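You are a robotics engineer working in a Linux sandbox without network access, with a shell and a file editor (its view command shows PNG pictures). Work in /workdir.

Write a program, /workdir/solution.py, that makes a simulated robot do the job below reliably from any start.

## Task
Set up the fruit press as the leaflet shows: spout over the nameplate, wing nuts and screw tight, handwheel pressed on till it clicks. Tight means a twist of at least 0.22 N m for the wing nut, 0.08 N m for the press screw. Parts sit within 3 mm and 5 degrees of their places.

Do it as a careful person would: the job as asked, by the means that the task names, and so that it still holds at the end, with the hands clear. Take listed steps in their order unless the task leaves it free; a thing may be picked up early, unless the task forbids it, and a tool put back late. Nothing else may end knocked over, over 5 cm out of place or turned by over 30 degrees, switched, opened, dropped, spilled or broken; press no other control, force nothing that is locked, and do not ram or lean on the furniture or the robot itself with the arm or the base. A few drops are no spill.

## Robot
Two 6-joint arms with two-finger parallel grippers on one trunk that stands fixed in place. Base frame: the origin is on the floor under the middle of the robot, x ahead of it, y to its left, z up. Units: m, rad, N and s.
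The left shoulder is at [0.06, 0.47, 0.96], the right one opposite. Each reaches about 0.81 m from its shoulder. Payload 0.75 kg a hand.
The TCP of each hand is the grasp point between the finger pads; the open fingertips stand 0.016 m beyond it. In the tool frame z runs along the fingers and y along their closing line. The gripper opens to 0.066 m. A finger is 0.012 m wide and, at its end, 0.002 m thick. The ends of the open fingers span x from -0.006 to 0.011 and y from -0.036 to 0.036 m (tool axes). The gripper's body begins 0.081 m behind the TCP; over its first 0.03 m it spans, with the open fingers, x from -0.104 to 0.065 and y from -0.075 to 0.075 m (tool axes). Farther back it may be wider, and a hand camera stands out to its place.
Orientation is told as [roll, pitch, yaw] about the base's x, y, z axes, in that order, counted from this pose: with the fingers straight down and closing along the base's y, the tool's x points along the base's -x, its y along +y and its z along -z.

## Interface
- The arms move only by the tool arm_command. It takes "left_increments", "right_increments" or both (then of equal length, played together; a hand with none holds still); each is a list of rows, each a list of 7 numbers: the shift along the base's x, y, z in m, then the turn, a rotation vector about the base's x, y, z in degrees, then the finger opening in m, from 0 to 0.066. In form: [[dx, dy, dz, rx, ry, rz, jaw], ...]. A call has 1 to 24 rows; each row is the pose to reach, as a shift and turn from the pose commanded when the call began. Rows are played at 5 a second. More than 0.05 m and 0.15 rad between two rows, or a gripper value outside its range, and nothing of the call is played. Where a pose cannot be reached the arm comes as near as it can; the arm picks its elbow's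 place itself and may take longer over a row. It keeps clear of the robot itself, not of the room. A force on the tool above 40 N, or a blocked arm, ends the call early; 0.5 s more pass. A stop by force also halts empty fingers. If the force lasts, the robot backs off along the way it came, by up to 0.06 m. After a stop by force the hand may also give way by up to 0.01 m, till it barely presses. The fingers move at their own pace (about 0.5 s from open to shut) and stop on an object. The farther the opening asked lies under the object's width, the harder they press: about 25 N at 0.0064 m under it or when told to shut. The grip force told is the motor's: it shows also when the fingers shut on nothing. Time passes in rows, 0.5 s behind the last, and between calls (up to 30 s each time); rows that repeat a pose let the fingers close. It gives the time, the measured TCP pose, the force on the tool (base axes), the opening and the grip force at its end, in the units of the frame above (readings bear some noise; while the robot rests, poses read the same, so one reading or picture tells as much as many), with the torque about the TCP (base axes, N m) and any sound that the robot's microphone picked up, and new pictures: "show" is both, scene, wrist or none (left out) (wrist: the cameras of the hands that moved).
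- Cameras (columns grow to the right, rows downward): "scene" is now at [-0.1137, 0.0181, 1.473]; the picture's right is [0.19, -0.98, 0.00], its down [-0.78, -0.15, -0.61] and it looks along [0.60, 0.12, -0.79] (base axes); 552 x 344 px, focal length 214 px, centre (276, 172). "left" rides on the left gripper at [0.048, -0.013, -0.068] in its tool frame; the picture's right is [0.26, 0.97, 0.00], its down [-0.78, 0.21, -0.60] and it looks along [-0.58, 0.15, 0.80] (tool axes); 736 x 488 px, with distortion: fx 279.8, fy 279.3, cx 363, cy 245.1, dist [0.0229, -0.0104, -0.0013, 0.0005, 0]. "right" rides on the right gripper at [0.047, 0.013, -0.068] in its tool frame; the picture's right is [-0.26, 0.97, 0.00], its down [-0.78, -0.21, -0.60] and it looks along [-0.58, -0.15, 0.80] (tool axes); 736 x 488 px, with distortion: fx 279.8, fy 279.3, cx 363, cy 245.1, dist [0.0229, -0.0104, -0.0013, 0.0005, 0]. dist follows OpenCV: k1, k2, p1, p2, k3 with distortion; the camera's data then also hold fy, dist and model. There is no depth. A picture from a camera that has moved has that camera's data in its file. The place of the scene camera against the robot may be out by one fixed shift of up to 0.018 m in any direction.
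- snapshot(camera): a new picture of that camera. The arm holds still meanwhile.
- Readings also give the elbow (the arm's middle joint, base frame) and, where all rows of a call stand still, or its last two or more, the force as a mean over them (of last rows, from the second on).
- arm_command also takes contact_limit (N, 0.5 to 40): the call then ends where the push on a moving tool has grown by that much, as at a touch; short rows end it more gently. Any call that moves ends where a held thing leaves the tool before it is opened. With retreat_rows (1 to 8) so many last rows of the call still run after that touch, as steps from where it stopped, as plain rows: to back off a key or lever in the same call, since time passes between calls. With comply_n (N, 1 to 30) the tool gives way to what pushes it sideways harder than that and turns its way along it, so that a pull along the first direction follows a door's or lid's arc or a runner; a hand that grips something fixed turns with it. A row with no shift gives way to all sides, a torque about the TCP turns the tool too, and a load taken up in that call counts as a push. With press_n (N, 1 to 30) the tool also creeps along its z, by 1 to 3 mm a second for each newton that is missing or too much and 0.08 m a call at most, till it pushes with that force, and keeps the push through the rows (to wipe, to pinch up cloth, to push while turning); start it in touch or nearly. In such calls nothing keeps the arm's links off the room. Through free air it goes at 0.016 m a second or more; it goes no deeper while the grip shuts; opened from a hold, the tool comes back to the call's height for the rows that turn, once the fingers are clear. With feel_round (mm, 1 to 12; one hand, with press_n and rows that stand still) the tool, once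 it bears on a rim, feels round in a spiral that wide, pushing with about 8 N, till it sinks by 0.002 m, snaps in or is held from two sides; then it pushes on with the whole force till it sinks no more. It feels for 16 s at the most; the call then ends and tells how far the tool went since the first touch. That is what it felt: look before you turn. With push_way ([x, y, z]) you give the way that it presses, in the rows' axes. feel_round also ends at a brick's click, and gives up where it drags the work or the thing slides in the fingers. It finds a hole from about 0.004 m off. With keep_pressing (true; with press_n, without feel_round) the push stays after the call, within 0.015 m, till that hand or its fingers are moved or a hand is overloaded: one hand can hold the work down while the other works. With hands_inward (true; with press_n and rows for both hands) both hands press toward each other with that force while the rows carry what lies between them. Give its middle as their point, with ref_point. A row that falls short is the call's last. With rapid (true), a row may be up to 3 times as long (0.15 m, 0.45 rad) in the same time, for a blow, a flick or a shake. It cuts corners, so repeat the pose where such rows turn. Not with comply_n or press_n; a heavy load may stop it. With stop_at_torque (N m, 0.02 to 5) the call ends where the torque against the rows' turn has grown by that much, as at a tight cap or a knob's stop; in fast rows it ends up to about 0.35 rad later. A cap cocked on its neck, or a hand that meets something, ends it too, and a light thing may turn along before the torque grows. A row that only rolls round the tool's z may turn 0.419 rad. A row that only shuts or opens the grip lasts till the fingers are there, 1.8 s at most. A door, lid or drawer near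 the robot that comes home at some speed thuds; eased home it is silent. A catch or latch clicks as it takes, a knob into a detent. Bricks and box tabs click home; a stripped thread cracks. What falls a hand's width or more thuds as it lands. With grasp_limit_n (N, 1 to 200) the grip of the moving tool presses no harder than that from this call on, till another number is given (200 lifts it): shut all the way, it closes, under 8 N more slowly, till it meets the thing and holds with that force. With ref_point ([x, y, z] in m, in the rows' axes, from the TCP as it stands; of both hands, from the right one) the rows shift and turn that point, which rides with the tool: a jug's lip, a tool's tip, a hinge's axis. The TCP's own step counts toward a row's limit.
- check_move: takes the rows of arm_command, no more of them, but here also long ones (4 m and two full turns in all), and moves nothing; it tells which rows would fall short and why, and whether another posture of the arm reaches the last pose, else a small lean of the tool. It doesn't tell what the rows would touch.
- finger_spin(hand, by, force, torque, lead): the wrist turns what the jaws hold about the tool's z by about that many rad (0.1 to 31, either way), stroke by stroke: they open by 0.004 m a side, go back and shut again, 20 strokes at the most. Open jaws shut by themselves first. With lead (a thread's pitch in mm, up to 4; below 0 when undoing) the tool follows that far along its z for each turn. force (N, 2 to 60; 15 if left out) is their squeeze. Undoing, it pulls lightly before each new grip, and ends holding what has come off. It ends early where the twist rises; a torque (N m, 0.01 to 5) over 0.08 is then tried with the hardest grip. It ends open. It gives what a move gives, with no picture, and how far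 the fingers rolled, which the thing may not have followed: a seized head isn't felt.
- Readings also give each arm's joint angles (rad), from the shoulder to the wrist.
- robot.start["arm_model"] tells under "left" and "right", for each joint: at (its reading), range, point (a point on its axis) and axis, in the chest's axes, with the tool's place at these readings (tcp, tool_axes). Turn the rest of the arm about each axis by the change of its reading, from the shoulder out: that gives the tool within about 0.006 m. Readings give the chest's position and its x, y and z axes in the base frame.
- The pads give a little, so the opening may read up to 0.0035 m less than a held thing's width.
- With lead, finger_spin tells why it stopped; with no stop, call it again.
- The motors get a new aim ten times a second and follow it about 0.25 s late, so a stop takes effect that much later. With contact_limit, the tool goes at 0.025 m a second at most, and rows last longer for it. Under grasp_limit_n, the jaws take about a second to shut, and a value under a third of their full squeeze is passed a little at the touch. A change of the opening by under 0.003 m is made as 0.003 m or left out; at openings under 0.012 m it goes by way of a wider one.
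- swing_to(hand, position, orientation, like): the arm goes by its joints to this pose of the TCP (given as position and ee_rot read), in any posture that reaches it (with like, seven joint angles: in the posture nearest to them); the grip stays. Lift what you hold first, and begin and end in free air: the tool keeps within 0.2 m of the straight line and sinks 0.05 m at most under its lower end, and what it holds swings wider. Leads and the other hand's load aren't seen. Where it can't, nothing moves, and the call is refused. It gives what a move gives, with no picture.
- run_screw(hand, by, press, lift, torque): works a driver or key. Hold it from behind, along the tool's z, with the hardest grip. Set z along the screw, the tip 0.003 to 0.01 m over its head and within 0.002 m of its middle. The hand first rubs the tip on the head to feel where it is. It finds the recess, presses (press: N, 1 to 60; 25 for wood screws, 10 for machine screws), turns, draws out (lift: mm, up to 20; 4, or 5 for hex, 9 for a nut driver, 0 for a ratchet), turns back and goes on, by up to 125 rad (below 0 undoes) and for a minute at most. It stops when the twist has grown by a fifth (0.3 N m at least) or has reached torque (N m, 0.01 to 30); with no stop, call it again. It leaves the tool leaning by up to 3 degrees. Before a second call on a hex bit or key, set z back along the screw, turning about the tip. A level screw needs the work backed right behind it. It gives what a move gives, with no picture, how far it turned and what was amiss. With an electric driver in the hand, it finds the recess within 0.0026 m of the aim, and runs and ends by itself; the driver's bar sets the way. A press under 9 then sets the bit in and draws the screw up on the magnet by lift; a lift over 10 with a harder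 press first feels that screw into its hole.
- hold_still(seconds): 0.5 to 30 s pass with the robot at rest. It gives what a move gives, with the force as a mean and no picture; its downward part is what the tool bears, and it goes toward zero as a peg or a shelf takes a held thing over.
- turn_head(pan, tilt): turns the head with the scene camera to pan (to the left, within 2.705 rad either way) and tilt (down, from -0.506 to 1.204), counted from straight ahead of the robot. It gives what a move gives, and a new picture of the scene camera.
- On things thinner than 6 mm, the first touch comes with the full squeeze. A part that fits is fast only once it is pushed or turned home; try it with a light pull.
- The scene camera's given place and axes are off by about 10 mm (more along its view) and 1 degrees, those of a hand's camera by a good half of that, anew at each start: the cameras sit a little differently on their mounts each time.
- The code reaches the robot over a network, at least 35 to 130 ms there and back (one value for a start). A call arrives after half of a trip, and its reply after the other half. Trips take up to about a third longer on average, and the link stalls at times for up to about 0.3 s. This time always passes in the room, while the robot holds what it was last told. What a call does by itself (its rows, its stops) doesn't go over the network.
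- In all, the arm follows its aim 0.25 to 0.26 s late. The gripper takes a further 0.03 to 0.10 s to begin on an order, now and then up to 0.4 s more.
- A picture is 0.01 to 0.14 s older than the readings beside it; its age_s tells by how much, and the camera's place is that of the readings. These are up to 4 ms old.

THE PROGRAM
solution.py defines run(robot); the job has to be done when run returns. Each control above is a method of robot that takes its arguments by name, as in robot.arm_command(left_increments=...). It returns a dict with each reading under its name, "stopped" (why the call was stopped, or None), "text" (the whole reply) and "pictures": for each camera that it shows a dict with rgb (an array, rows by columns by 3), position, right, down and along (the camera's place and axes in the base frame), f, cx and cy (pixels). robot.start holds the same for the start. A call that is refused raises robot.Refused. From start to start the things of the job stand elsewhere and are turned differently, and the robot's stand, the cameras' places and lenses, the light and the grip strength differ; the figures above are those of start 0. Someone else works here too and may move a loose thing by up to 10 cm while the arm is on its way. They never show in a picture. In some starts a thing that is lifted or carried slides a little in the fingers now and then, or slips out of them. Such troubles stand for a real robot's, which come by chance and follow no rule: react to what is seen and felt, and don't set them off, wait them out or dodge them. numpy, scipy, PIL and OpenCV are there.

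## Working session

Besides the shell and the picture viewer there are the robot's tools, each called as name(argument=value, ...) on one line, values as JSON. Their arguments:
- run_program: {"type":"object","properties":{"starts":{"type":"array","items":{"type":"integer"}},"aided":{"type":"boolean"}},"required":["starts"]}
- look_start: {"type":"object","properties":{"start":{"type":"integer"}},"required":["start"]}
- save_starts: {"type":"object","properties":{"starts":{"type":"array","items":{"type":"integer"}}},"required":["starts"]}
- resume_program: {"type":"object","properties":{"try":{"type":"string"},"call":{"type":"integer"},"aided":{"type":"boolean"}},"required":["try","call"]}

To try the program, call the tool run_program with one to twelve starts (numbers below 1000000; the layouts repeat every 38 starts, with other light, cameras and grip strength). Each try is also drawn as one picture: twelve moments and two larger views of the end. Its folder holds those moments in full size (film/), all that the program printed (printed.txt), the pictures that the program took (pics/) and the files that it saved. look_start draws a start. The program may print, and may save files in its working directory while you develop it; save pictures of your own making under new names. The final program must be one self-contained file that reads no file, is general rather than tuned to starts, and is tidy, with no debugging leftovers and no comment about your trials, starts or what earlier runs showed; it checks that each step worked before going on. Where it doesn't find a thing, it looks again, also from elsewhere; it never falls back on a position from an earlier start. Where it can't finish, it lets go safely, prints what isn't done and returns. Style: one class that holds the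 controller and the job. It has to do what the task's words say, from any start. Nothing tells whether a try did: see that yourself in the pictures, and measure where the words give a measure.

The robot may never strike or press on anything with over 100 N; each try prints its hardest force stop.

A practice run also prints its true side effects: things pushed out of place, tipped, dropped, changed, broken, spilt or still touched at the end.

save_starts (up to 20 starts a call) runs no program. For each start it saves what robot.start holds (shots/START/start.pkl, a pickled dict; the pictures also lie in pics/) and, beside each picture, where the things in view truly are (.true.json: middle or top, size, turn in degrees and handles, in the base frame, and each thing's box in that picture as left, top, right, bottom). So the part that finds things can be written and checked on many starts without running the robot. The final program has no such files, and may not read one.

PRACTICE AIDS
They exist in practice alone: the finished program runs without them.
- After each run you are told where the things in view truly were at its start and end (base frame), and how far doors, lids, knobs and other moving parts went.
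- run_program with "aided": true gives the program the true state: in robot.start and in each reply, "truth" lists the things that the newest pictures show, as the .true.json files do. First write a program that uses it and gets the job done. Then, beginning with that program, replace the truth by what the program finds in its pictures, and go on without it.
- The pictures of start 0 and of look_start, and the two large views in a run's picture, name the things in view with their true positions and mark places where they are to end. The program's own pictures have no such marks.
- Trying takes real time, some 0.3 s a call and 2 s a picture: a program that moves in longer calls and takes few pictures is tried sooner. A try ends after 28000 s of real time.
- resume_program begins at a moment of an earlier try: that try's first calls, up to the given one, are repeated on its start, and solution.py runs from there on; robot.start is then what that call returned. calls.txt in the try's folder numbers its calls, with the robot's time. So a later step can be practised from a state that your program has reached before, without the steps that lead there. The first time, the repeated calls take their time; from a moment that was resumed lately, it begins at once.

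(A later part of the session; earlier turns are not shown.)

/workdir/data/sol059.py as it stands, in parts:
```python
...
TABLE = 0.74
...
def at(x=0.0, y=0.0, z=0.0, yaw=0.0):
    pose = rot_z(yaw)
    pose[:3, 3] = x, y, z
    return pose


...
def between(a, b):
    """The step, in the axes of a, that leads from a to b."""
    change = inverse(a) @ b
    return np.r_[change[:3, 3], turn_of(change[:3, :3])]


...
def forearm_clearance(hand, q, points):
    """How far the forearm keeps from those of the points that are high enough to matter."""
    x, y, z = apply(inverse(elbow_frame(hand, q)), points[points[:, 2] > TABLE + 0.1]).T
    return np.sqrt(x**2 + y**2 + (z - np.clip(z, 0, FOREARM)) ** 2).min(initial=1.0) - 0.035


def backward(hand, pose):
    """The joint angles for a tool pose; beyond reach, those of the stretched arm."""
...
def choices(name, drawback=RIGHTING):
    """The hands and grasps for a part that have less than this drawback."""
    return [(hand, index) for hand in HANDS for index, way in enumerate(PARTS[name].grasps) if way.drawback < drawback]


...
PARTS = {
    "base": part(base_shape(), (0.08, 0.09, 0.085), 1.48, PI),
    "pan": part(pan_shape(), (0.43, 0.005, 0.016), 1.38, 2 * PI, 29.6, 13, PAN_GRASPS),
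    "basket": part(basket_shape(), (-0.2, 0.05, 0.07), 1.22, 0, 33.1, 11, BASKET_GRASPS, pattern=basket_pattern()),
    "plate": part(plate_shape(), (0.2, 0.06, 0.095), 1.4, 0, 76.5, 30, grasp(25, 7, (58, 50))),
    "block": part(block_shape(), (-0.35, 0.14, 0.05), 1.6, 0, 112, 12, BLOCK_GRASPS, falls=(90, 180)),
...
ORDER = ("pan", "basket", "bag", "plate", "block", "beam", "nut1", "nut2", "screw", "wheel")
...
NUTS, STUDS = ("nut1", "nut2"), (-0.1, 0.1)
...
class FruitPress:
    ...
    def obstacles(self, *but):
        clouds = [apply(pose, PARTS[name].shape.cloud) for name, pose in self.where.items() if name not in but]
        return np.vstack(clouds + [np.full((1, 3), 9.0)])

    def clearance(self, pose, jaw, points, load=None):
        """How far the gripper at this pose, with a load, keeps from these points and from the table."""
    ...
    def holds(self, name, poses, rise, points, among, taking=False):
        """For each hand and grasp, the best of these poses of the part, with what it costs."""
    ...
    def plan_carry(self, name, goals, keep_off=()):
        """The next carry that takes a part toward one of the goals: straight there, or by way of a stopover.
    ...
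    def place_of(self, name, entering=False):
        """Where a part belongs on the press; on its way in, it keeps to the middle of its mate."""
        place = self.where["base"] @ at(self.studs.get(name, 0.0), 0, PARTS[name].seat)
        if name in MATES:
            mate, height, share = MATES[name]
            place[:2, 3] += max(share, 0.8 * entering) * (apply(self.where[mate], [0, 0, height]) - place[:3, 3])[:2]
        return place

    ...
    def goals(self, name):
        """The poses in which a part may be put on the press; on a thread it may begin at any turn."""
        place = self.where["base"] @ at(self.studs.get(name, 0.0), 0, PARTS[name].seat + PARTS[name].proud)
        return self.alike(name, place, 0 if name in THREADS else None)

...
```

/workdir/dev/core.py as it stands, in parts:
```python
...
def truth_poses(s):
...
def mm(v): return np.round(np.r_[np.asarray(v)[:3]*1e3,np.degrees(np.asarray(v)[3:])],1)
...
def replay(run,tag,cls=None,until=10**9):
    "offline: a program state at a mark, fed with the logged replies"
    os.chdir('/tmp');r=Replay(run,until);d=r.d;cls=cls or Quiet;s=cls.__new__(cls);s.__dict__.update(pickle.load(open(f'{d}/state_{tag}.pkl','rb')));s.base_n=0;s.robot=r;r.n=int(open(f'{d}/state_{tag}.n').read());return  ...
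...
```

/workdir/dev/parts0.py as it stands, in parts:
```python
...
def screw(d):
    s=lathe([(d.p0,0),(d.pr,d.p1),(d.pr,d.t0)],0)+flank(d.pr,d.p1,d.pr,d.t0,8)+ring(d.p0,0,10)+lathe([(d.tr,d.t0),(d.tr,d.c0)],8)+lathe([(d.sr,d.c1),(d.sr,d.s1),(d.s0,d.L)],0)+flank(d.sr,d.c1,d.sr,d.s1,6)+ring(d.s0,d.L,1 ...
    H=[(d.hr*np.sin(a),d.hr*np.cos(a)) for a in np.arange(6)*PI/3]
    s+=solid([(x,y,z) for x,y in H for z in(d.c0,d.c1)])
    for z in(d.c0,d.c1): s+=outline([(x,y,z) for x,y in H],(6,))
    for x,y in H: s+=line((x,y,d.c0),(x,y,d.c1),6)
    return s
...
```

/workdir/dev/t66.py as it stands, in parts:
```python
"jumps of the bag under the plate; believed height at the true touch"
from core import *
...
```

run_program(starts=[1036,1037,1038,1039,1040,1041,1042,1043,1044,1045,1046,1047])

```text
start 1036: the program ran to its end; ended at 1621 s after 1021 calls; force stops 0; side effects: none; picture: runs/059_start1036/film.png
truly, at the start (base frame, m): press base middle [0.6, 0.171, 0.833], turned -107.0 degrees; juice pan middle [0.62, 0.433, 0.752], turned -85.0 degrees; slatted basket middle [0.638, -0.076, 0.775], turned 79.0 degrees; apple pulp bag middle [0.405, -0.237, 0.77], turned -9.0 degrees; pressing plate middle [0.462, 0.443, 0.763], turned -80.0 degrees; thrust block middle [0.365, 0.397, 0.753], turned 100.0 degrees; press beam middle [0.386, 0.161, 0.752], turned -92.0 degrees; wing nut middle [0.497, 0.59, 0.75], turned 36.0 degrees; wing nut middle [0.402, -0.327, 0.75], turned 10.0 degrees; press screw middle [0.445, -0.05, 0.751], turned -171.0 degrees; handwheel middle [0.693, -0.209, 0.75], turned 72.0 degrees; screw holder middle [0.496, -0.175, 0.765], turned -90.0 degrees
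truly, at the end (base frame, m): press base middle [0.37, 0.029, 0.833], turned -95.0 degrees; juice pan middle [0.354, 0.031, 0.782], turned -97.0 degrees; slatted basket middle [0.37, 0.028, 0.809], turned 51.0 degrees; pressing plate middle [0.37, 0.029, 0.839], turned -131.0 degrees; thrust block middle [0.37, 0.028, 0.865], turned 64.0 degrees; press beam middle [0.369, 0.029, 0.902], turned -95.0 degrees; wing nut middle [0.378, 0.129, 0.916], turned -63.0 degrees; wing nut middle [0.361, -0.07, 0.916], turned 31.0 degrees; press screw middle [0.369, 0.029, 0.913], turned 175.0 degrees; handwheel middle [0.369, 0.029, 0.944], turned 37.0 degrees
put on the basket: the basket does not sit in its place
The fruit press is set up.

start 1037: the program ran to its end; ended at 1501 s after 959 calls; force stops 0; side effects: none; picture: runs/059_start1037/film.png
truly, at the start (base frame, m): press base middle [0.434, -0.075, 0.833], turned 13.0 degrees; juice pan middle [0.502, 0.197, 0.752], turned 176.0 degrees; slatted basket middle [0.479, -0.321, 0.775], turned 6.0 degrees; apple pulp bag middle [0.518, -0.438, 0.77], turned 4.0 degrees; pressing plate middle [0.34, 0.486, 0.763], turned -127.0 degrees; thrust block middle [0.278, 0.171, 0.753], turned -168.0 degrees; press beam middle [0.234, -0.064, 0.752], turned 100.0 degrees; wing nut middle [0.265, 0.11, 0.75], turned 178.0 degrees; wing nut middle [0.273, -0.216, 0.75], turned -158.0 degrees; press screw middle [0.254, -0.39, 0.751], turned 57.0 degrees; handwheel middle [0.272, -0.291, 0.75], turned 101.0 degrees; screw holder middle [0.346, -0.275, 0.765], turned -90.0 degrees; juice pitcher middle [0.752, -0.421, 0.815], turned -70.0 degrees
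truly, at the end (base frame, m): press base middle [0.366, -0.045, 0.833], turned 69.0 degrees; juice pan middle [0.379, -0.05, 0.782], turned 69.0 degrees; slatted basket middle [0.367, -0.045, 0.809], turned 29.0 degrees; apple pulp bag middle [0.368, -0.045, 0.804], turned 16.0 degrees; pressing plate middle [0.367, -0.045, 0.839], turned -119.0 degrees; thrust block middle [0.366, -0.046, 0.865], turned -142.0 degrees; press beam middle [0.366, -0.045, 0.902], turned -111.0 degrees; wing nut middle [0.401, 0.048, 0.916], turned -42.0 degrees; wing nut middle [0.331, -0.139, 0.916], turned -154.0 degrees; handwheel middle [0.366, -0.045, 0.944], turned 121.0 degrees; screw holder middle [0.346, -0.275, 0.765], turned -90.0 degrees
The fruit press is set up.

start 1038: the program ran to its end; ended at 1466 s after 938 calls; force stops 0; side effects: none; picture: runs/059_start1038/film.png
truly, at the start (base frame, m): press base middle [0.522, 0.006, 0.833], turned -91.0 degrees; juice pan middle [0.568, 0.414, 0.752], turned 41.0 degrees; slatted basket middle [0.694, -0.235, 0.775], turned -50.0 degrees; apple pulp bag middle [0.565, -0.419, 0.77], turned -12.0 degrees; pressing plate middle [0.366, 0.413, 0.763], turned -95.0 degrees; thrust block middle [0.383, 0.214, 0.753], turned 167.0 degrees; press beam middle [0.337, -0.029, 0.752], turned -70.0 degrees; wing nut middle [0.656, 0.143, 0.75], turned -120.0 degrees; wing nut middle [0.487, -0.213, 0.75], turned 157.0 degrees; press screw middle [0.46, -0.346, 0.751], turned 45.0 degrees; handwheel middle [0.343, -0.408, 0.75], turned -37.0 degrees; screw holder middle [0.446, -0.275, 0.765], turned -90.0 degrees
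truly, at the end (base frame, m): press base middle [0.378, -0.041, 0.833], turned -89.0 degrees; juice pan middle [0.363, -0.04, 0.782], turned -89.0 degrees; slatted basket middle [0.378, -0.041, 0.809], turned 84.0 degrees; pressing plate middle [0.378, -0.04, 0.839], turned -101.0 degrees; thrust block middle [0.379, -0.04, 0.865], turned 153.0 degrees; press beam middle [0.379, -0.041, 0.902], turned -89.0 degrees; wing nut middle [0.377, 0.059, 0.916], turned 58.0 degrees; wing nut middle [0.38, -0.141, 0.916], turned -125.0 degrees; press screw middle [0.379, -0.041, 0.913], turned 164.0 degrees; handwheel middle [0.379, -0.041, 0.944], turned 5.0 degrees; screw holder middle [0.446, -0.275, 0.765], turned -90.0 degrees
The fruit press is set up.

start 1039: the program ran to its end; ended at 1427 s after 879 calls; force stops 0; side effects: none; picture: runs/059_start1039/film.png
truly, at the start (base frame, m): press base middle [0.499, -0.028, 0.833], turned -86.0 degrees; juice pan middle [0.528, 0.244, 0.752], turned -106.0 degrees; slatted basket middle [0.538, -0.287, 0.775], turned 83.0 degrees; apple pulp bag middle [0.459, -0.436, 0.77], turned 21.0 degrees; pressing plate middle [0.443, 0.45, 0.763], turned -86.0 degrees; thrust block middle [0.277, 0.163, 0.753], turned 86.0 degrees; press beam middle [0.258, -0.159, 0.752], turned -88.0 degrees; wing nut middle [0.37, 0.097, 0.75], turned 21.0 degrees; wing nut middle [0.268, -0.328, 0.75], turned -99.0 degrees; press screw middle [0.35, -0.149, 0.751], turned -14.0 degrees; handwheel middle [0.608, -0.429, 0.75], turned -166.0 degrees; screw holder middle [0.396, -0.325, 0.765], turned -90.0 degrees; fruit press leaflet middle [0.736, -0.107, 0.873], turned -91.0 degrees
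truly, at the end (base frame, m): press base middle [0.377, -0.078, 0.833], turned -87.0 degrees; juice pan middle [0.362, -0.078, 0.782], turned -88.0 degrees; slatted basket middle [0.378, -0.077, 0.809], turned 131.0 degrees; apple pulp bag middle [0.378, -0.077, 0.804], turned 49.0 degrees; pressing plate middle [0.377, -0.078, 0.839], turned 62.0 degrees; thrust block middle [0.377, -0.077, 0.865], turned 165.0 degrees; press beam middle [0.378, -0.077, 0.902], turned -87.0 degrees; wing nut middle [0.373, 0.022, 0.916], turned 34.0 degrees; wing nut middle [0.382, -0.178, 0.916], turned -153.0 degrees; handwheel middle [0.378, -0.077, 0.944], turned -120.0 degrees; screw holder middle [0.396, -0.325, 0.765], turned -90.0 degrees
The fruit press is set up.

start 1040: the program ran to its end; ended at 1563 s after 1003 calls; force stops 0; side effects: none; picture: runs/059_start1040/film.png
truly, at the start (base frame, m): press base middle [0.494, -0.041, 0.833], turned -83.0 degrees; juice pan middle [0.516, 0.209, 0.752], turned -97.0 degrees; slatted basket middle [0.659, -0.373, 0.775], turned -81.0 degrees; apple pulp bag middle [0.403, -0.501, 0.77], turned 79.0 degrees; pressing plate middle [0.534, 0.438, 0.763], turned 124.0 degrees; thrust block middle [0.345, 0.409, 0.753], turned -11.0 degrees; press beam middle [0.317, -0.012, 0.752], turned -69.0 degrees; wing nut middle [0.381, 0.236, 0.75], turned 73.0 degrees; wing nut middle [0.352, -0.188, 0.75], turned 99.0 degrees; press screw middle [0.621, -0.221, 0.751], turned -175.0 degrees; handwheel middle [0.51, -0.467, 0.75], turned -41.0 degrees; screw holder middle [0.446, -0.325, 0.765], turned -90.0 degrees
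truly, at the end (base frame, m): press base middle [0.407, -0.058, 0.833], turned -59.0 degrees; juice pan middle [0.395, -0.065, 0.782], turned -59.0 degrees; slatted basket middle [0.408, -0.057, 0.809], turned -6.0 degrees; apple pulp bag middle [0.408, -0.057, 0.804], turned 138.0 degrees; pressing plate middle [0.407, -0.058, 0.839], turned -118.0 degrees; thrust block middle [0.408, -0.058, 0.865], turned -135.0 degrees; press beam middle [0.408, -0.057, 0.902], turned -60.0 degrees; wing nut middle [0.356, 0.028, 0.916], turned 100.0 degrees; wing nut middle [0.458, -0.144, 0.916], turned -148.0 degrees; handwheel middle [0.408, -0.057, 0.944], turned 13.0 degrees; screw holder middle [0.446, -0.325, 0.765], turned -90.0 degrees
put on the screw: the arm was stopped on its way
The fruit press is set up.

start 1041: the program ran to its end; ended at 1494 s after 948 calls; force stops 0; side effects: none; picture: runs/059_start1041/film.png
truly, at the start (base frame, m): press base middle [0.58, -0.104, 0.833], turned -90.0 degrees; juice pan middle [0.633, 0.193, 0.752], turned -89.0 degrees; slatted basket middle [0.611, -0.341, 0.775], turned -142.0 degrees; apple pulp bag middle [0.608, -0.535, 0.77], turned 101.0 degrees; pressing plate middle [0.513, 0.378, 0.763], turned 8.0 degrees; thrust block middle [0.473, 0.091, 0.753], turned -21.0 degrees; press beam middle [0.407, -0.162, 0.752], turned -87.0 degrees; wing nut middle [0.439, -0.001, 0.75], turned 35.0 degrees; wing nut middle [0.45, -0.608, 0.75], turned -117.0 degrees; press screw middle [0.414, -0.367, 0.751], turned -74.0 degrees; handwheel middle [0.462, -0.484, 0.75], turned -50.0 degrees; screw holder middle [0.496, -0.375, 0.765], turned -90.0 degrees
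truly, at the end (base frame, m): press base middle [0.401, -0.058, 0.833], turned -93.0 degrees; juice pan middle [0.386, -0.058, 0.782], turned -93.0 degrees; slatted basket middle [0.402, -0.058, 0.809], turned -80.0 degrees; apple pulp bag middle [0.401, -0.057, 0.804], turned 129.0 degrees; pressing plate middle [0.401, -0.057, 0.839], turned -173.0 degrees; thrust block middle [0.401, -0.057, 0.865], turned -53.0 degrees; press beam middle [0.402, -0.058, 0.902], turned -92.0 degrees; wing nut middle [0.397, -0.158, 0.916], turned 30.0 degrees; wing nut middle [0.406, 0.042, 0.916], turned -58.0 degrees; handwheel middle [0.402, -0.058, 0.944], turned 7.0 degrees; screw holder middle [0.496, -0.375, 0.765], turned -90.0 degrees
The fruit press is set up.

start 1042: the program ran to its end; ended at 1525 s after 928 calls; force stops 0; side effects: none; picture: runs/059_start1042/film.png
truly, at the start (base frame, m): press base middle [0.466, 0.028, 0.833], turned -91.0 degrees; juice pan middle [0.574, 0.345, 0.752], turned 2.0 degrees; slatted basket middle [0.618, -0.191, 0.775], turned 106.0 degrees; apple pulp bag middle [0.646, -0.415, 0.77], turned 122.0 degrees; pressing plate middle [0.441, 0.507, 0.763], turned -134.0 degrees; thrust block middle [0.453, 0.241, 0.753], turned 67.0 degrees; press beam middle [0.333, 0.062, 0.752], turned 94.0 degrees; wing nut middle [0.399, -0.144, 0.75], turned -135.0 degrees; wing nut middle [0.606, 0.049, 0.75], turned -29.0 degrees; press screw middle [0.444, -0.398, 0.751], turned -164.0 degrees; handwheel middle [0.368, -0.231, 0.75], turned 56.0 degrees; screw holder middle [0.446, -0.275, 0.765], turned -90.0 degrees
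truly, at the end (base frame, m): press base middle [0.402, -0.052, 0.833], turned -90.0 degrees; juice pan middle [0.385, -0.051, 0.782], turned -90.0 degrees; slatted basket middle [0.403, -0.052, 0.809], turned 92.0 degrees; apple pulp bag middle [0.401, -0.053, 0.804], turned 179.0 degrees; pressing plate middle [0.401, -0.051, 0.839], turned 18.0 degrees; thrust block middle [0.401, -0.051, 0.865], turned 0.0 degrees; press beam middle [0.403, -0.052, 0.902], turned 90.0 degrees; wing nut middle [0.402, -0.152, 0.916], turned -167.0 degrees; wing nut middle [0.401, 0.048, 0.916], turned 62.0 degrees; press screw middle [0.403, -0.052, 0.913], turned 152.0 degrees; handwheel middle [0.403, -0.052, 0.944], turned 19.0 degrees; screw holder middle [0.446, -0.275, 0.765], turned -90.0 degrees
draw the base within reach: the hand was stopped
draw the base within reach: the arm was stopped on its way
The fruit press is set up.

start 1043: the program ran to its end; ended at 1141 s after 754 calls; force stops 0; side effects: none; picture: runs/059_start1043/film.png
truly, at the start (base frame, m): press base middle [0.445, 0.146, 0.833], turned -78.0 degrees; juice pan middle [0.489, 0.413, 0.752], turned -107.0 degrees; slatted basket middle [0.485, -0.072, 0.775], turned -83.0 degrees; apple pulp bag middle [0.447, -0.361, 0.77], turned -2.0 degrees; pressing plate middle [0.506, 0.576, 0.763], turned 15.0 degrees; thrust block middle [0.333, 0.392, 0.753], turned 38.0 degrees; press beam middle [0.294, 0.085, 0.752], turned 86.0 degrees; wing nut middle [0.255, 0.252, 0.75], turned 110.0 degrees; wing nut middle [0.583, -0.179, 0.75], turned -48.0 degrees; press screw middle [0.599, 0.041, 0.751], turned -153.0 degrees; handwheel middle [0.356, -0.275, 0.75],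 turned 6.0 degrees; screw holder middle [0.396, -0.175, 0.765], turned -90.0 degrees
truly, at the end (base frame, m): press base middle [0.33, 0.041, 0.833], turned -93.0 degrees; juice pan middle [0.316, 0.04, 0.782], turned -92.0 degrees; slatted basket middle [0.33, 0.04, 0.809], turned 5.0 degrees; apple pulp bag middle [0.329, 0.039, 0.804], turned 39.0 degrees; pressing plate middle [0.331, 0.04, 0.839], turned -61.0 degrees; thrust block middle [0.331, 0.039, 0.865], turned -10.0 degrees; press beam middle [0.33, 0.041, 0.902], turned 87.0 degrees; wing nut middle [0.336, 0.14, 0.916], turned 116.0 degrees; wing nut middle [0.324, -0.059, 0.916], turned 20.0 degrees; press screw middle [0.599, 0.041, 0.751], turned -153.0 degrees; handwheel middle [0.356, -0.275, 0.75], turned 6.0 degrees; screw holder middle [0.396, -0.175, 0.765], turned -90.0 degrees
put on the screw: there is no way to carry the screw
put on the screw: there is no way to carry the screw
put on the screw: there is no way to carry the screw
put on the screw: there is no way to carry the screw
put on the screw: there is no way to carry the screw
put on the screw: there is no way to carry the screw
Not done: put on the screw; tighten the screw; put on the wheel; press the handwheel home

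start 1044: the program ran to its end; ended at 1454 s after 916 calls; force stops 0; side effects: none; picture: runs/059_start1044/film.png
truly, at the start (base frame, m): press base middle [0.426, -0.032, 0.833], turned -95.0 degrees; juice pan middle [0.551, 0.318, 0.752], turned 83.0 degrees; slatted basket middle [0.321, -0.402, 0.775], turned 116.0 degrees; apple pulp bag middle [0.491, -0.27, 0.77], turned -98.0 degrees; pressing plate middle [0.364, 0.401, 0.763], turned -83.0 degrees; thrust block middle [0.279, 0.267, 0.753], turned 10.0 degrees; press beam middle [0.28, -0.022, 0.752], turned -94.0 degrees; wing nut middle [0.431, 0.173, 0.75], turned -161.0 degrees; wing nut middle [0.335, 0.144, 0.75], turned -70.0 degrees; press screw middle [0.549, -0.436, 0.751], turned 102.0 degrees; handwheel middle [0.313, -0.225, 0.75], turned -46.0 degrees; screw holder middle [0.396, -0.275, 0.765], turned -90.0 degrees; fruit press leaflet middle [0.707, -0.029, 0.873], turned -91.0 degrees
truly, at the end (base frame, m): press base middle [0.4, -0.052, 0.833], turned -97.0 degrees; juice pan middle [0.385, -0.049, 0.782], turned -97.0 degrees; slatted basket middle [0.4, -0.052, 0.809], turned 169.0 degrees; apple pulp bag middle [0.4, -0.052, 0.804], turned -93.0 degrees; pressing plate middle [0.4, -0.051, 0.839], turned 82.0 degrees; thrust block middle [0.4, -0.051, 0.865], turned 62.0 degrees; press beam middle [0.4, -0.051, 0.902], turned -97.0 degrees; wing nut middle [0.388, -0.151, 0.916], turned 25.0 degrees; wing nut middle [0.413, 0.047, 0.916], turned -66.0 degrees; press screw middle [0.4, -0.051, 0.913], turned -149.0 degrees; handwheel middle [0.4, -0.051, 0.944], turned -126.0 degrees; screw holder middle [0.396, -0.275, 0.765], turned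 -90.0 degrees
The fruit press is set up.

start 1045: the program ran to its end; ended at 1578 s after 995 calls; force stops 0; side effects: none; picture: runs/059_start1045/film.png
truly, at the start (base frame, m): press base middle [0.517, 0.009, 0.833], turned -96.0 degrees; juice pan middle [0.54, 0.262, 0.752], turned -167.0 degrees; slatted basket middle [0.32, -0.436, 0.775], turned 76.0 degrees; apple pulp bag middle [0.629, -0.44, 0.77], turned 105.0 degrees; pressing plate middle [0.515, 0.446, 0.763], turned 83.0 degrees; thrust block middle [0.362, 0.278, 0.753], turned 60.0 degrees; press beam middle [0.272, 0.129, 0.752], turned -84.0 degrees; wing nut middle [0.363, 0.171, 0.75], turned 66.0 degrees; wing nut middle [0.355, -0.05, 0.75], turned 71.0 degrees; press screw middle [0.269, -0.242, 0.751], turned -116.0 degrees; handwheel middle [0.532, -0.542, 0.75], turned -107.0 degrees; screw holder middle [0.296, -0.274, 0.765], turned -129.0 degrees
truly, at the end (base frame, m): press base middle [0.412, -0.057, 0.833], turned -85.0 degrees; juice pan middle [0.398, -0.058, 0.782], turned -85.0 degrees; slatted basket middle [0.413, -0.057, 0.809], turned 149.0 degrees; apple pulp bag middle [0.412, -0.056, 0.804], turned 140.0 degrees; pressing plate middle [0.412, -0.056, 0.839], turned -119.0 degrees; thrust block middle [0.412, -0.055, 0.865], turned -111.0 degrees; press beam middle [0.412, -0.058, 0.902], turned 95.0 degrees; wing nut middle [0.403, 0.042, 0.916], turned -165.0 degrees; press screw middle [0.412, -0.058, 0.913], turned -62.0 degrees; handwheel middle [0.412, -0.058, 0.944], turned -42.0 degrees; screw holder middle [0.295, -0.275, 0.765], turned -128.0 degrees
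put on the screw: the arm was stopped on its way
The fruit press is set up.

start 1046: the program ran to its end; ended at 1445 s after 963 calls; force stops 0; side effects: none; picture: runs/059_start1046/film.png
truly, at the start (base frame, m): press base middle [0.55, 0.028, 0.833], turned -116.0 degrees; juice pan middle [0.542, 0.321, 0.752], turned -95.0 degrees; slatted basket middle [0.612, -0.301, 0.775], turned 164.0 degrees; apple pulp bag middle [0.675, -0.441, 0.77], turned 145.0 degrees; pressing plate middle [0.391, 0.425, 0.763], turned 91.0 degrees; thrust block middle [0.363, 0.319, 0.753], turned -109.0 degrees; press beam middle [0.337, 0.07, 0.752], turned -94.0 degrees; wing nut middle [0.321, 0.236, 0.75], turned -89.0 degrees; wing nut middle [0.368, -0.121, 0.75], turned -138.0 degrees; press screw middle [0.37, -0.189, 0.751], turned -178.0 degrees; handwheel middle [0.432, -0.389, 0.75], turned -15.0 degrees; screw holder middle [0.446, -0.275, 0.765], turned -90.0 degrees
truly, at the end (base frame, m): press base middle [0.347, 0.059, 0.833], turned -95.0 degrees; juice pan middle [0.331, 0.061, 0.782], turned -95.0 degrees; slatted basket middle [0.347, 0.06, 0.809], turned -128.0 degrees; pressing plate middle [0.346, 0.06, 0.839], turned 51.0 degrees; thrust block middle [0.346, 0.059, 0.865], turned -129.0 degrees; press beam middle [0.346, 0.059, 0.902], turned -95.0 degrees; wing nut middle [0.355, 0.159, 0.916], turned 71.0 degrees; wing nut middle [0.339, -0.04, 0.916], turned -145.0 degrees; press screw middle [0.346, 0.059, 0.913], turned -51.0 degrees; handwheel middle [0.346, 0.059, 0.944], turned -26.0 degrees; screw holder middle [0.446, -0.275, 0.765], turned -90.0 degrees
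The fruit press is set up.

start 1047: the program ran to its end; ended at 1671 s after 980 calls; force stops 0; side effects: none; picture: runs/059_start1047/film.png
truly, at the start (base frame, m): press base middle [0.496, 0.07, 0.833], turned -90.0 degrees; juice pan middle [0.52, 0.394, 0.752], turned 46.0 degrees; slatted basket middle [0.524, -0.188, 0.775], turned -123.0 degrees; apple pulp bag middle [0.549, -0.342, 0.77], turned -161.0 degrees; pressing plate middle [0.32, 0.398, 0.763], turned 70.0 degrees; thrust block middle [0.279, 0.255, 0.753], turned 59.0 degrees; press beam middle [0.309, 0.071, 0.752], turned 96.0 degrees; wing nut middle [0.398, 0.249, 0.75], turned 36.0 degrees; wing nut middle [0.261, -0.217, 0.75], turned -2.0 degrees; press screw middle [0.433, -0.474, 0.751], turned -56.0 degrees; handwheel middle [0.43, -0.38, 0.75], turned -136.0 degrees; screw holder middle [0.396, -0.225, 0.765], turned -90.0 degrees
truly, at the end (base frame, m): press base middle [0.35, 0.024, 0.833], turned -94.0 degrees; juice pan middle [0.336, 0.025, 0.782], turned -94.0 degrees; slatted basket middle [0.35, 0.025, 0.809], turned -51.0 degrees; pressing plate middle [0.35, 0.025, 0.839], turned 26.0 degrees; thrust block middle [0.35, 0.025, 0.865], turned 42.0 degrees; press beam middle [0.35, 0.024, 0.902], turned 86.0 degrees; wing nut middle [0.357, 0.124, 0.916], turned -71.0 degrees; wing nut middle [0.344, -0.075, 0.916], turned 33.0 degrees; press screw middle [0.35, 0.024, 0.913], turned 177.0 degrees; handwheel middle [0.35, 0.024, 0.944], turned -123.0 degrees; screw holder middle [0.396, -0.225, 0.765], turned -90.0 degrees
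put on the pan: the pan does not go into its place
The fruit press is set up.
```

```bash
cd /workdir; cmp solution.py data/sol059.py && echo same; grep -E "REHEARSE|TOW" runs/054_start397/dev.txt | cut -c1-170; grep -l "" runs/*_start{17,55,93,131,169,207,245,283,321,359,397,1005}/printed.txt 2>/dev/null | while read f; do echo $f $(tail -1 $f); done; cat > dev/t67.py <<'E'
from core import *
s=replay('054_start397','partsf');s.verbose=False
P=truth_poses(17);print('believed',mm(between(P['screw'],s.where['screw'])))
for label,screw in(('seen',s.where['screw']),('true',P['screw'])):
    s.where['screw']=screw
    s.where['base']=at(.33,.041,TABLE,np.radians(-93));s.fitted=[];s.studs=dict(zip(NUTS,STUDS))
    for n in ORDER[:8]: s.where[n]=s.place_of(n);s.fitted.append(n)
    pts=s.obstacles('screw');src=s.holds('screw',[screw],.03,pts,choices('screw'),True)
    print(label,[(h,round(np.degrees(PARTS['screw'].grasps[i].lean)),PARTS['screw'].grasps[i].drawback,round(v.cost,2)) for (h,i),v in src.items()])
    free=s.holds('screw',[screw],.03,np.full((1,3),9.),choices('screw'),True)
    print(' free',[(h,round(np.degrees(PARTS['screw'].grasps[i].lean)),PARTS['screw'].grasps[i].drawback,round(v.cost,2),round(forearm_clearance(h,backward(h,screw@PARTS['screw'].grasps[i].pose),pts),3),round(s.clearance(screw@PARTS['screw'].grasps[i].pose,.05,pts),3)) for (h,i),v in free.items()])
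    print(' carry',s.plan_carry('screw',s.goals('screw')).cost)
E
cd dev; python3 t67.py
```

```text
same
36 REHEARSE [ -85.7 -116.6  -10. ] [ 1.1  1.1  0.3  0.1  0.3  0.   0.   0.1  0.1  1.8 50.   0.6]
36 REHEARSE [-115.7 -101.6  -10. ] [1.1 1.1 8.4 0.3 0.1 0.2 0.  0.  0.1 1.  1.8 1.8 0.6]
36 REHEARSE [ -85.7 -116.6   10. ] [1.1 1.1 7.3 0.3 0.4 0.3 0.  0.  0.  0.  1.9 1.8 0.6]
36 REHEARSE [ -85.7 -116.6  -30. ] [ 1.1  1.1  0.3  0.   0.3  0.   0.   0.1  0.   1.8 50.   0.6]
36 REHEARSE [-115.7 -101.6  -30. ] [ 1.1  1.1  0.3  0.   0.2  0.   0.   0.1  0.   1.8 50.   0.6]
36 REHEARSE [-145.7  -86.6  -10. ] [1.1 1.1 0.2 0.1 0.2 0.  0.  0.1 1.  1.8 8.9 0.6]
36 TOW [ -85.7 -116.6   -0.3    0.1   -0.1   10. ]
runs/041_start245/printed.txt Not done: put on the pan; put on the basket; put on the bag; put on the plate; put on the block; put on the beam; put on the nut1; tighten the nut1; put on the nut2; tighten the nut2; put on the screw; tighten the screw; put on the wheel; press the handwheel home
runs/042_start283/printed.txt Not done: put on the wheel; press the handwheel home
runs/054_start397/printed.txt Not done: put on the block
runs/055_start397/printed.txt True
runs/056_start397/printed.txt True
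runs/044_start1005/printed.txt The fruit press is set up.
believed [ 0.1 -3.3 -0.4  0.4 -0.  -0.1]
seen []
 free [('left', 54, 1.2, np.float64(3.6), np.float64(-0.0), np.float32(0.026))]
 carry inf
true [('left', 48, 1.2, np.float64(3.41))]
 free [('left', 48, 1.2, np.float64(3.41), np.float64(0.013), np.float32(0.038)), ('left', 54, 1.2, np.float64(3.54), np.float64(0.0), np.float32(0.026))]
 carry 8.349886800863828
```

View /workdir/runs/059_start1043/film.png

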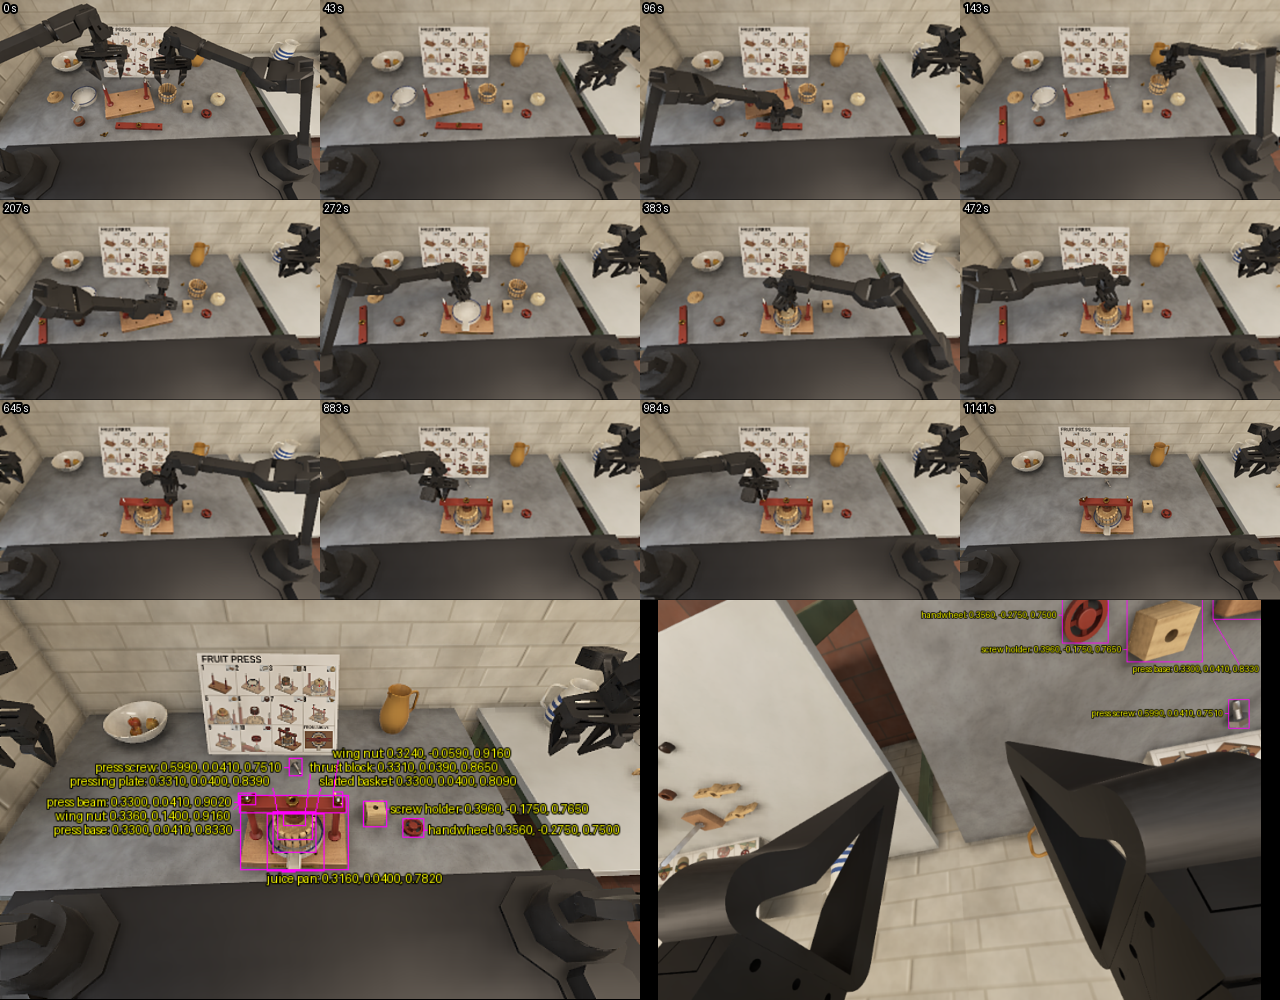

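```bash
cd /workdir && cmp solution.py data/sol059.py && echo same && wc -l solution.py && cat src/f_tow.py && cat dev/t67.py
```

```text
same
2288 solution.py
    # ------------------------------------------------------------ drawing the base within reach

    def span(self, point, hands=HANDS):
        return min(np.hypot(*(point - SHOULDER[hand])[:2]) for hand in hands)

    def nearest(self, point):
        return min(HANDS, key=lambda hand: self.span(point, [hand]))

    def out_of_reach(self, base):
        """By how much the worst of the studs and the middle is too far for an upright hand."""
        return max(self.span(apply(base, [side, 0, 0])) for side in (-0.1, 0.0, 0.1)) - UPRIGHT_REACH

    def jut(self, base):
        """By how much the base's corners jut out over the table's front edge."""
        return self.table[0][0] - base[0, 3] + np.abs(base[0, :2]) @ (0.129, 0.079)

    def overhang(self, base):
        """By how much the base stands too far to the front: for the robot's platform, or to rest firmly on the table."""
        front = self.table[0][0]
        return max(self.jut(base) + PLATFORM[0] + 0.015 - front, front - base[0, 3] + max(0.06, 0.085 * abs(base[0, 0])))

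    def next_pull(self, base, goal):
        """The post that has the farther way to go, and the next stretch of that way."""
        ways = {side: apply(goal, [side, 0, 0]) - apply(base, [side, 0, 0]) for side in (-0.1, 0.1)}
        side = max(ways, key=lambda key: (self.span(apply(base, [key, 0, 0])) < 0.73, np.linalg.norm(ways[key])))
        return side, ways[side] * [1, 1, 0] * min(1, 0.07 / (np.linalg.norm(ways[side]) + 1e-9))

    def towed(self, base, side, way):
        """The poses that the base passes as one post is drawn along a way."""
        poses, count = [base], int(np.linalg.norm(way) / 0.02) + 1
        for _ in range(count):
            turn = side * (poses[-1][:3, 1] @ way) / count / (0.12**2 + side**2)
            poses.append(at(*way / count) @ poses[-1] @ at(side, yaw=turn) @ at(-side))
        return poses[1:]

    def tow_way(self, goal):
        """The poses that the base passes on its way to a goal."""
        poses = [self.where["base"]]
        while len(poses) < 80 and np.linalg.norm(self.next_pull(poses[-1], goal)[1]) > 0.008:
            poses += self.towed(poses[-1], *self.next_pull(poses[-1], goal))
        return poses

    def in_way(self, poses):
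        """The things that the base would come near in passing these poses."""
        backs, names = np.array([inverse(pose)[:2] for pose in poses]), []
        for name in [name for name in self.where if name != "base"]:
            rim = backs[..., :3] @ apply(self.where[name], PARTS[name].footprint).T + backs[..., 3:]
            gaps = np.linalg.norm(np.maximum(np.abs(rim) - [[0.129], [0.079]], 0), axis=1).min(1)
            if gaps.min() < min(0.015, gaps[0] - 0.003):
                names.append(name)
        return names

    def boxed_in(self, goal):
        """The things that could hardly be taken any more from beside a press at the goal."""
        names = []
        for name in ORDER:
            if np.linalg.norm(offset(goal, self.where[name])[:2]) < 0.32:
                poses, every = self.alike(name, self.where[name]), choices(name)
                later = np.vstack([self.obstacles("base", *ORDER[:ORDER.index(name) + 1]), self.press_before(name, goal)])
                before, after = (min([np.inf] + [hold.cost for hold in self.holds(name, poses, 0.03, points, every, True).values()])
                                 for points in (self.obstacles(name), later))
                if after > max(before + 1, 2.5):
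                    names.append(name)
        return names

    def rehearse(self, goal):
        """How hard the carries would be with the base at a goal, worked out on a copy of what is known."""
        plan, costs = copy.copy(self), []
        plan.where, plan.fitted = dict(self.where), []
        for base in (self.where["base"], goal):
            plan.where["base"] = base
            for name in dict.fromkeys(plan.boxed_in(goal) + plan.in_way(plan.tow_way(goal))):
                carry = plan.plan_carry(name, [], plan.tow_way(goal))
                if carry.cost < np.inf:
                    plan.where[name] = carry.goal
                    costs.append(carry.cost)
            if plan.in_way(plan.tow_way(goal)):
                return np.inf
        for name in ORDER:
            if name == NUTS[0]:
                plan.share_studs()
            costs.append(min(plan.plan_carry(name, plan.goals(name)).cost, 50))
            plan.where[name] = plan.place_of(name)
            plan.fitted.append(name)
        self.log('REHEARSE', mm(offset(self.where['base'], goal))[[0, 1, 5]], np.round(costs, 1))
        return np.maximum(np.array(costs) - 2, 0).sum()

    def tow_goals(self):
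        """Places for the base within reach, with the work of getting it there; the easiest first."""
        base, options = self.where["base"], []
        grid = itertools.product(np.arange(0.28, 0.56, 0.01), np.arange(-0.2, 0.26, 0.015), np.arange(-10, 11) * PI / 18)
        for goal in [base] + [at(x, y, TABLE, yaw_of(base) + yaw) for x, y, yaw in grid]:
            if self.overhang(goal) < 0.01 * (goal is base) and self.out_of_reach(goal) < -0.008:
                ways = [np.linalg.norm(apply(goal, [side, 0, 0]) - apply(base, [side, 0, 0])) for side in STUDS]
                lopsided = max(self.span(goal[:3, 3], [hand]) - span for hand, span in zip(HANDS, (0.62, 0.58)))
                cost = 0.5 * sum(ways) + 0.1 * (goal is not base) + 0.1 * goal[0, 0] ** 2
                cost += np.maximum([lopsided, self.jut(goal), self.out_of_reach(goal) + 0.025], 0) @ (6, 1, 6)
                options.append(Record(cost=cost, goal=goal, checked=False))
        queue = [(option.cost, k) for k, option in enumerate(options)]
        heapq.heapify(queue)
        while queue:
            cost, k = heapq.heappop(queue)
            if options[k].checked:
                yield cost, options[k].goal
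                continue
            poses, options[k].checked = self.tow_way(options[k].goal), True
            if np.linalg.norm(offset(poses[-1], options[k].goal)[:2]) < 0.01 and max(map(self.overhang, poses)) < 0.012:
                names = self.in_way(poses)
                if "holder" not in names:
                    heapq.heappush(queue, (cost + 0.15 * (len(names) + ("pan" in names)), k))

    def plan_tow(self):
        """The place for the base that takes the least work, now and later."""
        best, tried = Record(cost=np.inf), []
        for cost, goal in self.tow_goals():
            if cost + 0.25 > best.cost or len(tried) >= (6 if best.cost < 2 else 20):
                break
            if all((np.abs(offset(goal, other)) > (0.03, 0.04, 1, 1, 1, 0.25)).any() for other in tried):
                tried.append(goal)
                best = min(best, Record(cost=cost + 0.05 * self.rehearse(goal), goal=goal), key=lambda option: option.cost)
        need(best.cost < np.inf, "there is no place within reach for the base")
        return best.goal

    def plan_pull(self, side, way):
        """The hand and the tool pose that hold a post best over a stretch."""
        base, options = self.where["base"], []
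        cloud = PARTS["base"].shape.cloud
        cloud = cloud[(np.hypot(cloud[:, 0] - side, cloud[:, 1]) > 0.01) | (cloud[:, 2] > 0.13)]
        loose, end = self.obstacles("base"), self.towed(base, side, way)[-1]
        for hand, height, turn, lean in itertools.product(HANDS, (0.075, 0.1), np.arange(-3, 4) * 0.35, (0.85, 1.0, 1.15, 1.3)):
            spot = apply(base, [side, 0, height])
            pose = pointing(spot, self.bearing(hand, spot) + turn, lean) @ at(-0.002, 0, 0.01)
            stations = (pose @ at(z=-0.06), pose, at(*way) @ pose)
            cost = max(self.strain(hand, station, 0.0) for station in stations) + 0.3 * abs(turn) + 10 * height
            options.append((cost, hand, stations))
        for cost, hand, stations in sorted(options, key=lambda option: option[0]):
            if cost < np.inf and all(
                    min(self.clearance(station, 0.05, np.vstack([loose, apply(place, cloud)])), self.headroom(station, 0.05)) > 0.008
                    for station, place in zip(stations, (base, base, end))):
                return hand, inverse(base) @ stations[1]
        return None, None

    def drag(self, hand, way):
        """Draws what the hand holds along the table, leading the soft arm a little more with each move."""
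        goal = at(*way) @ self.tool(hand)
        for _ in range(14):
            miss, now = offset(self.tool(hand), goal), self.measured(hand)
            left = miss[:3] @ unit(way)
            if left < 0.006 or self.width(hand) < 0.01 or np.linalg.norm(self.force(hand)) > 32:
                break
            miss[:3] -= unit(way) * max(left - 0.02, 0)
            lead = backward(hand, moved(now, miss)) - backward(hand, now)
            self.push(hand, offset(self.aim[hand], forward(hand, backward(hand, self.aim[hand]) + lead)))
        self.relax(hand)

    def pull(self, side, way):
        """Takes the base by a post, draws that along a way, and sees where the base has got to."""
        hand, grip = self.plan_pull(side, way)
        need(hand, "there is no way to hold a post of the base")
        self.stand_by(hand)
        self.jaw[hand] = 0.05
        self.travel(hand, self.where["base"] @ grip @ at(z=-0.06))
        view = self.picture(hand)
        need(self.sight(hand, view, "base").good, "the base is not where it was")
        self.check_neighbours(hand, view, "base")
        self.settle(hand, self.where["base"] @ grip @ at(z=-0.04), 2 * FAIR, 1)
        self.settle(hand, self.where["base"] @ grip, 2 * FAIR, 2)
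        self.set_jaw(hand, 0.0)
        start = self.tool(hand)
        self.drag(hand, way)
        drawn = offset(start, self.tool(hand))[:3] * [1, 1, 0]
        self.log('PULLED', hand, side, way, drawn, self.width(hand))
        poses = self.towed(self.where["base"], side, drawn)[::-1] + [self.where["base"]]
        self.set_jaw(hand, 0.05)
        self.nudge(hand, offset(self.tool(hand), self.tool(hand) @ at(z=-0.06)))
        need(self.sight_among(hand, self.picture(hand), "base", poses, [0.008, 0.01, 0.0005, 0.002, 0.002, 0.08]),
             "the base is not where it should have got to")

    def clear_for(self, goal):
        """Lays aside what a press at the goal would box in, as far as that can be reached."""
        for name in self.boxed_in(goal):
            poses = self.tow_way(goal)
            if self.plan_carry(name, [], poses).cost < np.inf:
                self.fetch(name, [], poses)

    def tow(self):
        """Clears the way and draws the empty base to where upright hands reach all of it."""
        self.find_missing()
        goal = self.plan_tow()
        self.log('TOW', mm(offset(self.where['base'], goal)))
        self.clear_for(goal)
        for _ in range(25):
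            self.find_missing()
            side, way = self.next_pull(self.where["base"], goal)
            if self.out_of_reach(self.where["base"]) < 0 and np.linalg.norm(way) < 0.02:
                return self.clear_for(self.where["base"])
            poses = self.tow_way(goal)
            for name in self.in_way(poses)[:1]:
                need(name != "holder", "the holder stands in the base's way")
                self.fetch(name, [], poses)
                break
            else:
                self.pull(side, way)
        need(False, "the base does not get within reach")

from core import *
s=replay('054_start397','partsf');s.verbose=False
P=truth_poses(17);print('believed',mm(between(P['screw'],s.where['screw'])))
for label,screw in(('seen',s.where['screw']),('true',P['screw'])):
    s.where['screw']=screw
    s.where['base']=at(.33,.041,TABLE,np.radians(-93));s.fitted=[];s.studs=dict(zip(NUTS,STUDS))
    for n in ORDER[:8]: s.where[n]=s.place_of(n);s.fitted.append(n)
    pts=s.obstacles('screw');src=s.holds('screw',[screw],.03,pts,choices('screw'),True)
    print(label,[(h,round(np.degrees(PARTS['screw'].grasps[i].lean)),PARTS['screw'].grasps[i].drawback,round(v.cost,2)) for (h,i),v in src.items()])
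    free=s.holds('screw',[screw],.03,np.full((1,3),9.),choices('screw'),True)
    print(' free',[(h,round(np.degrees(PARTS['screw'].grasps[i].lean)),PARTS['screw'].grasps[i].drawback,round(v.cost,2),round(forearm_clearance(h,backward(h,screw@PARTS['screw'].grasps[i].pose),pts),3),round(s.clearance(screw@PARTS['screw'].grasps[i].pose,.05,pts),3)) for (h,i),v in free.items()])
    print(' carry',s.plan_carry('screw',s.goals('screw')).cost)
```

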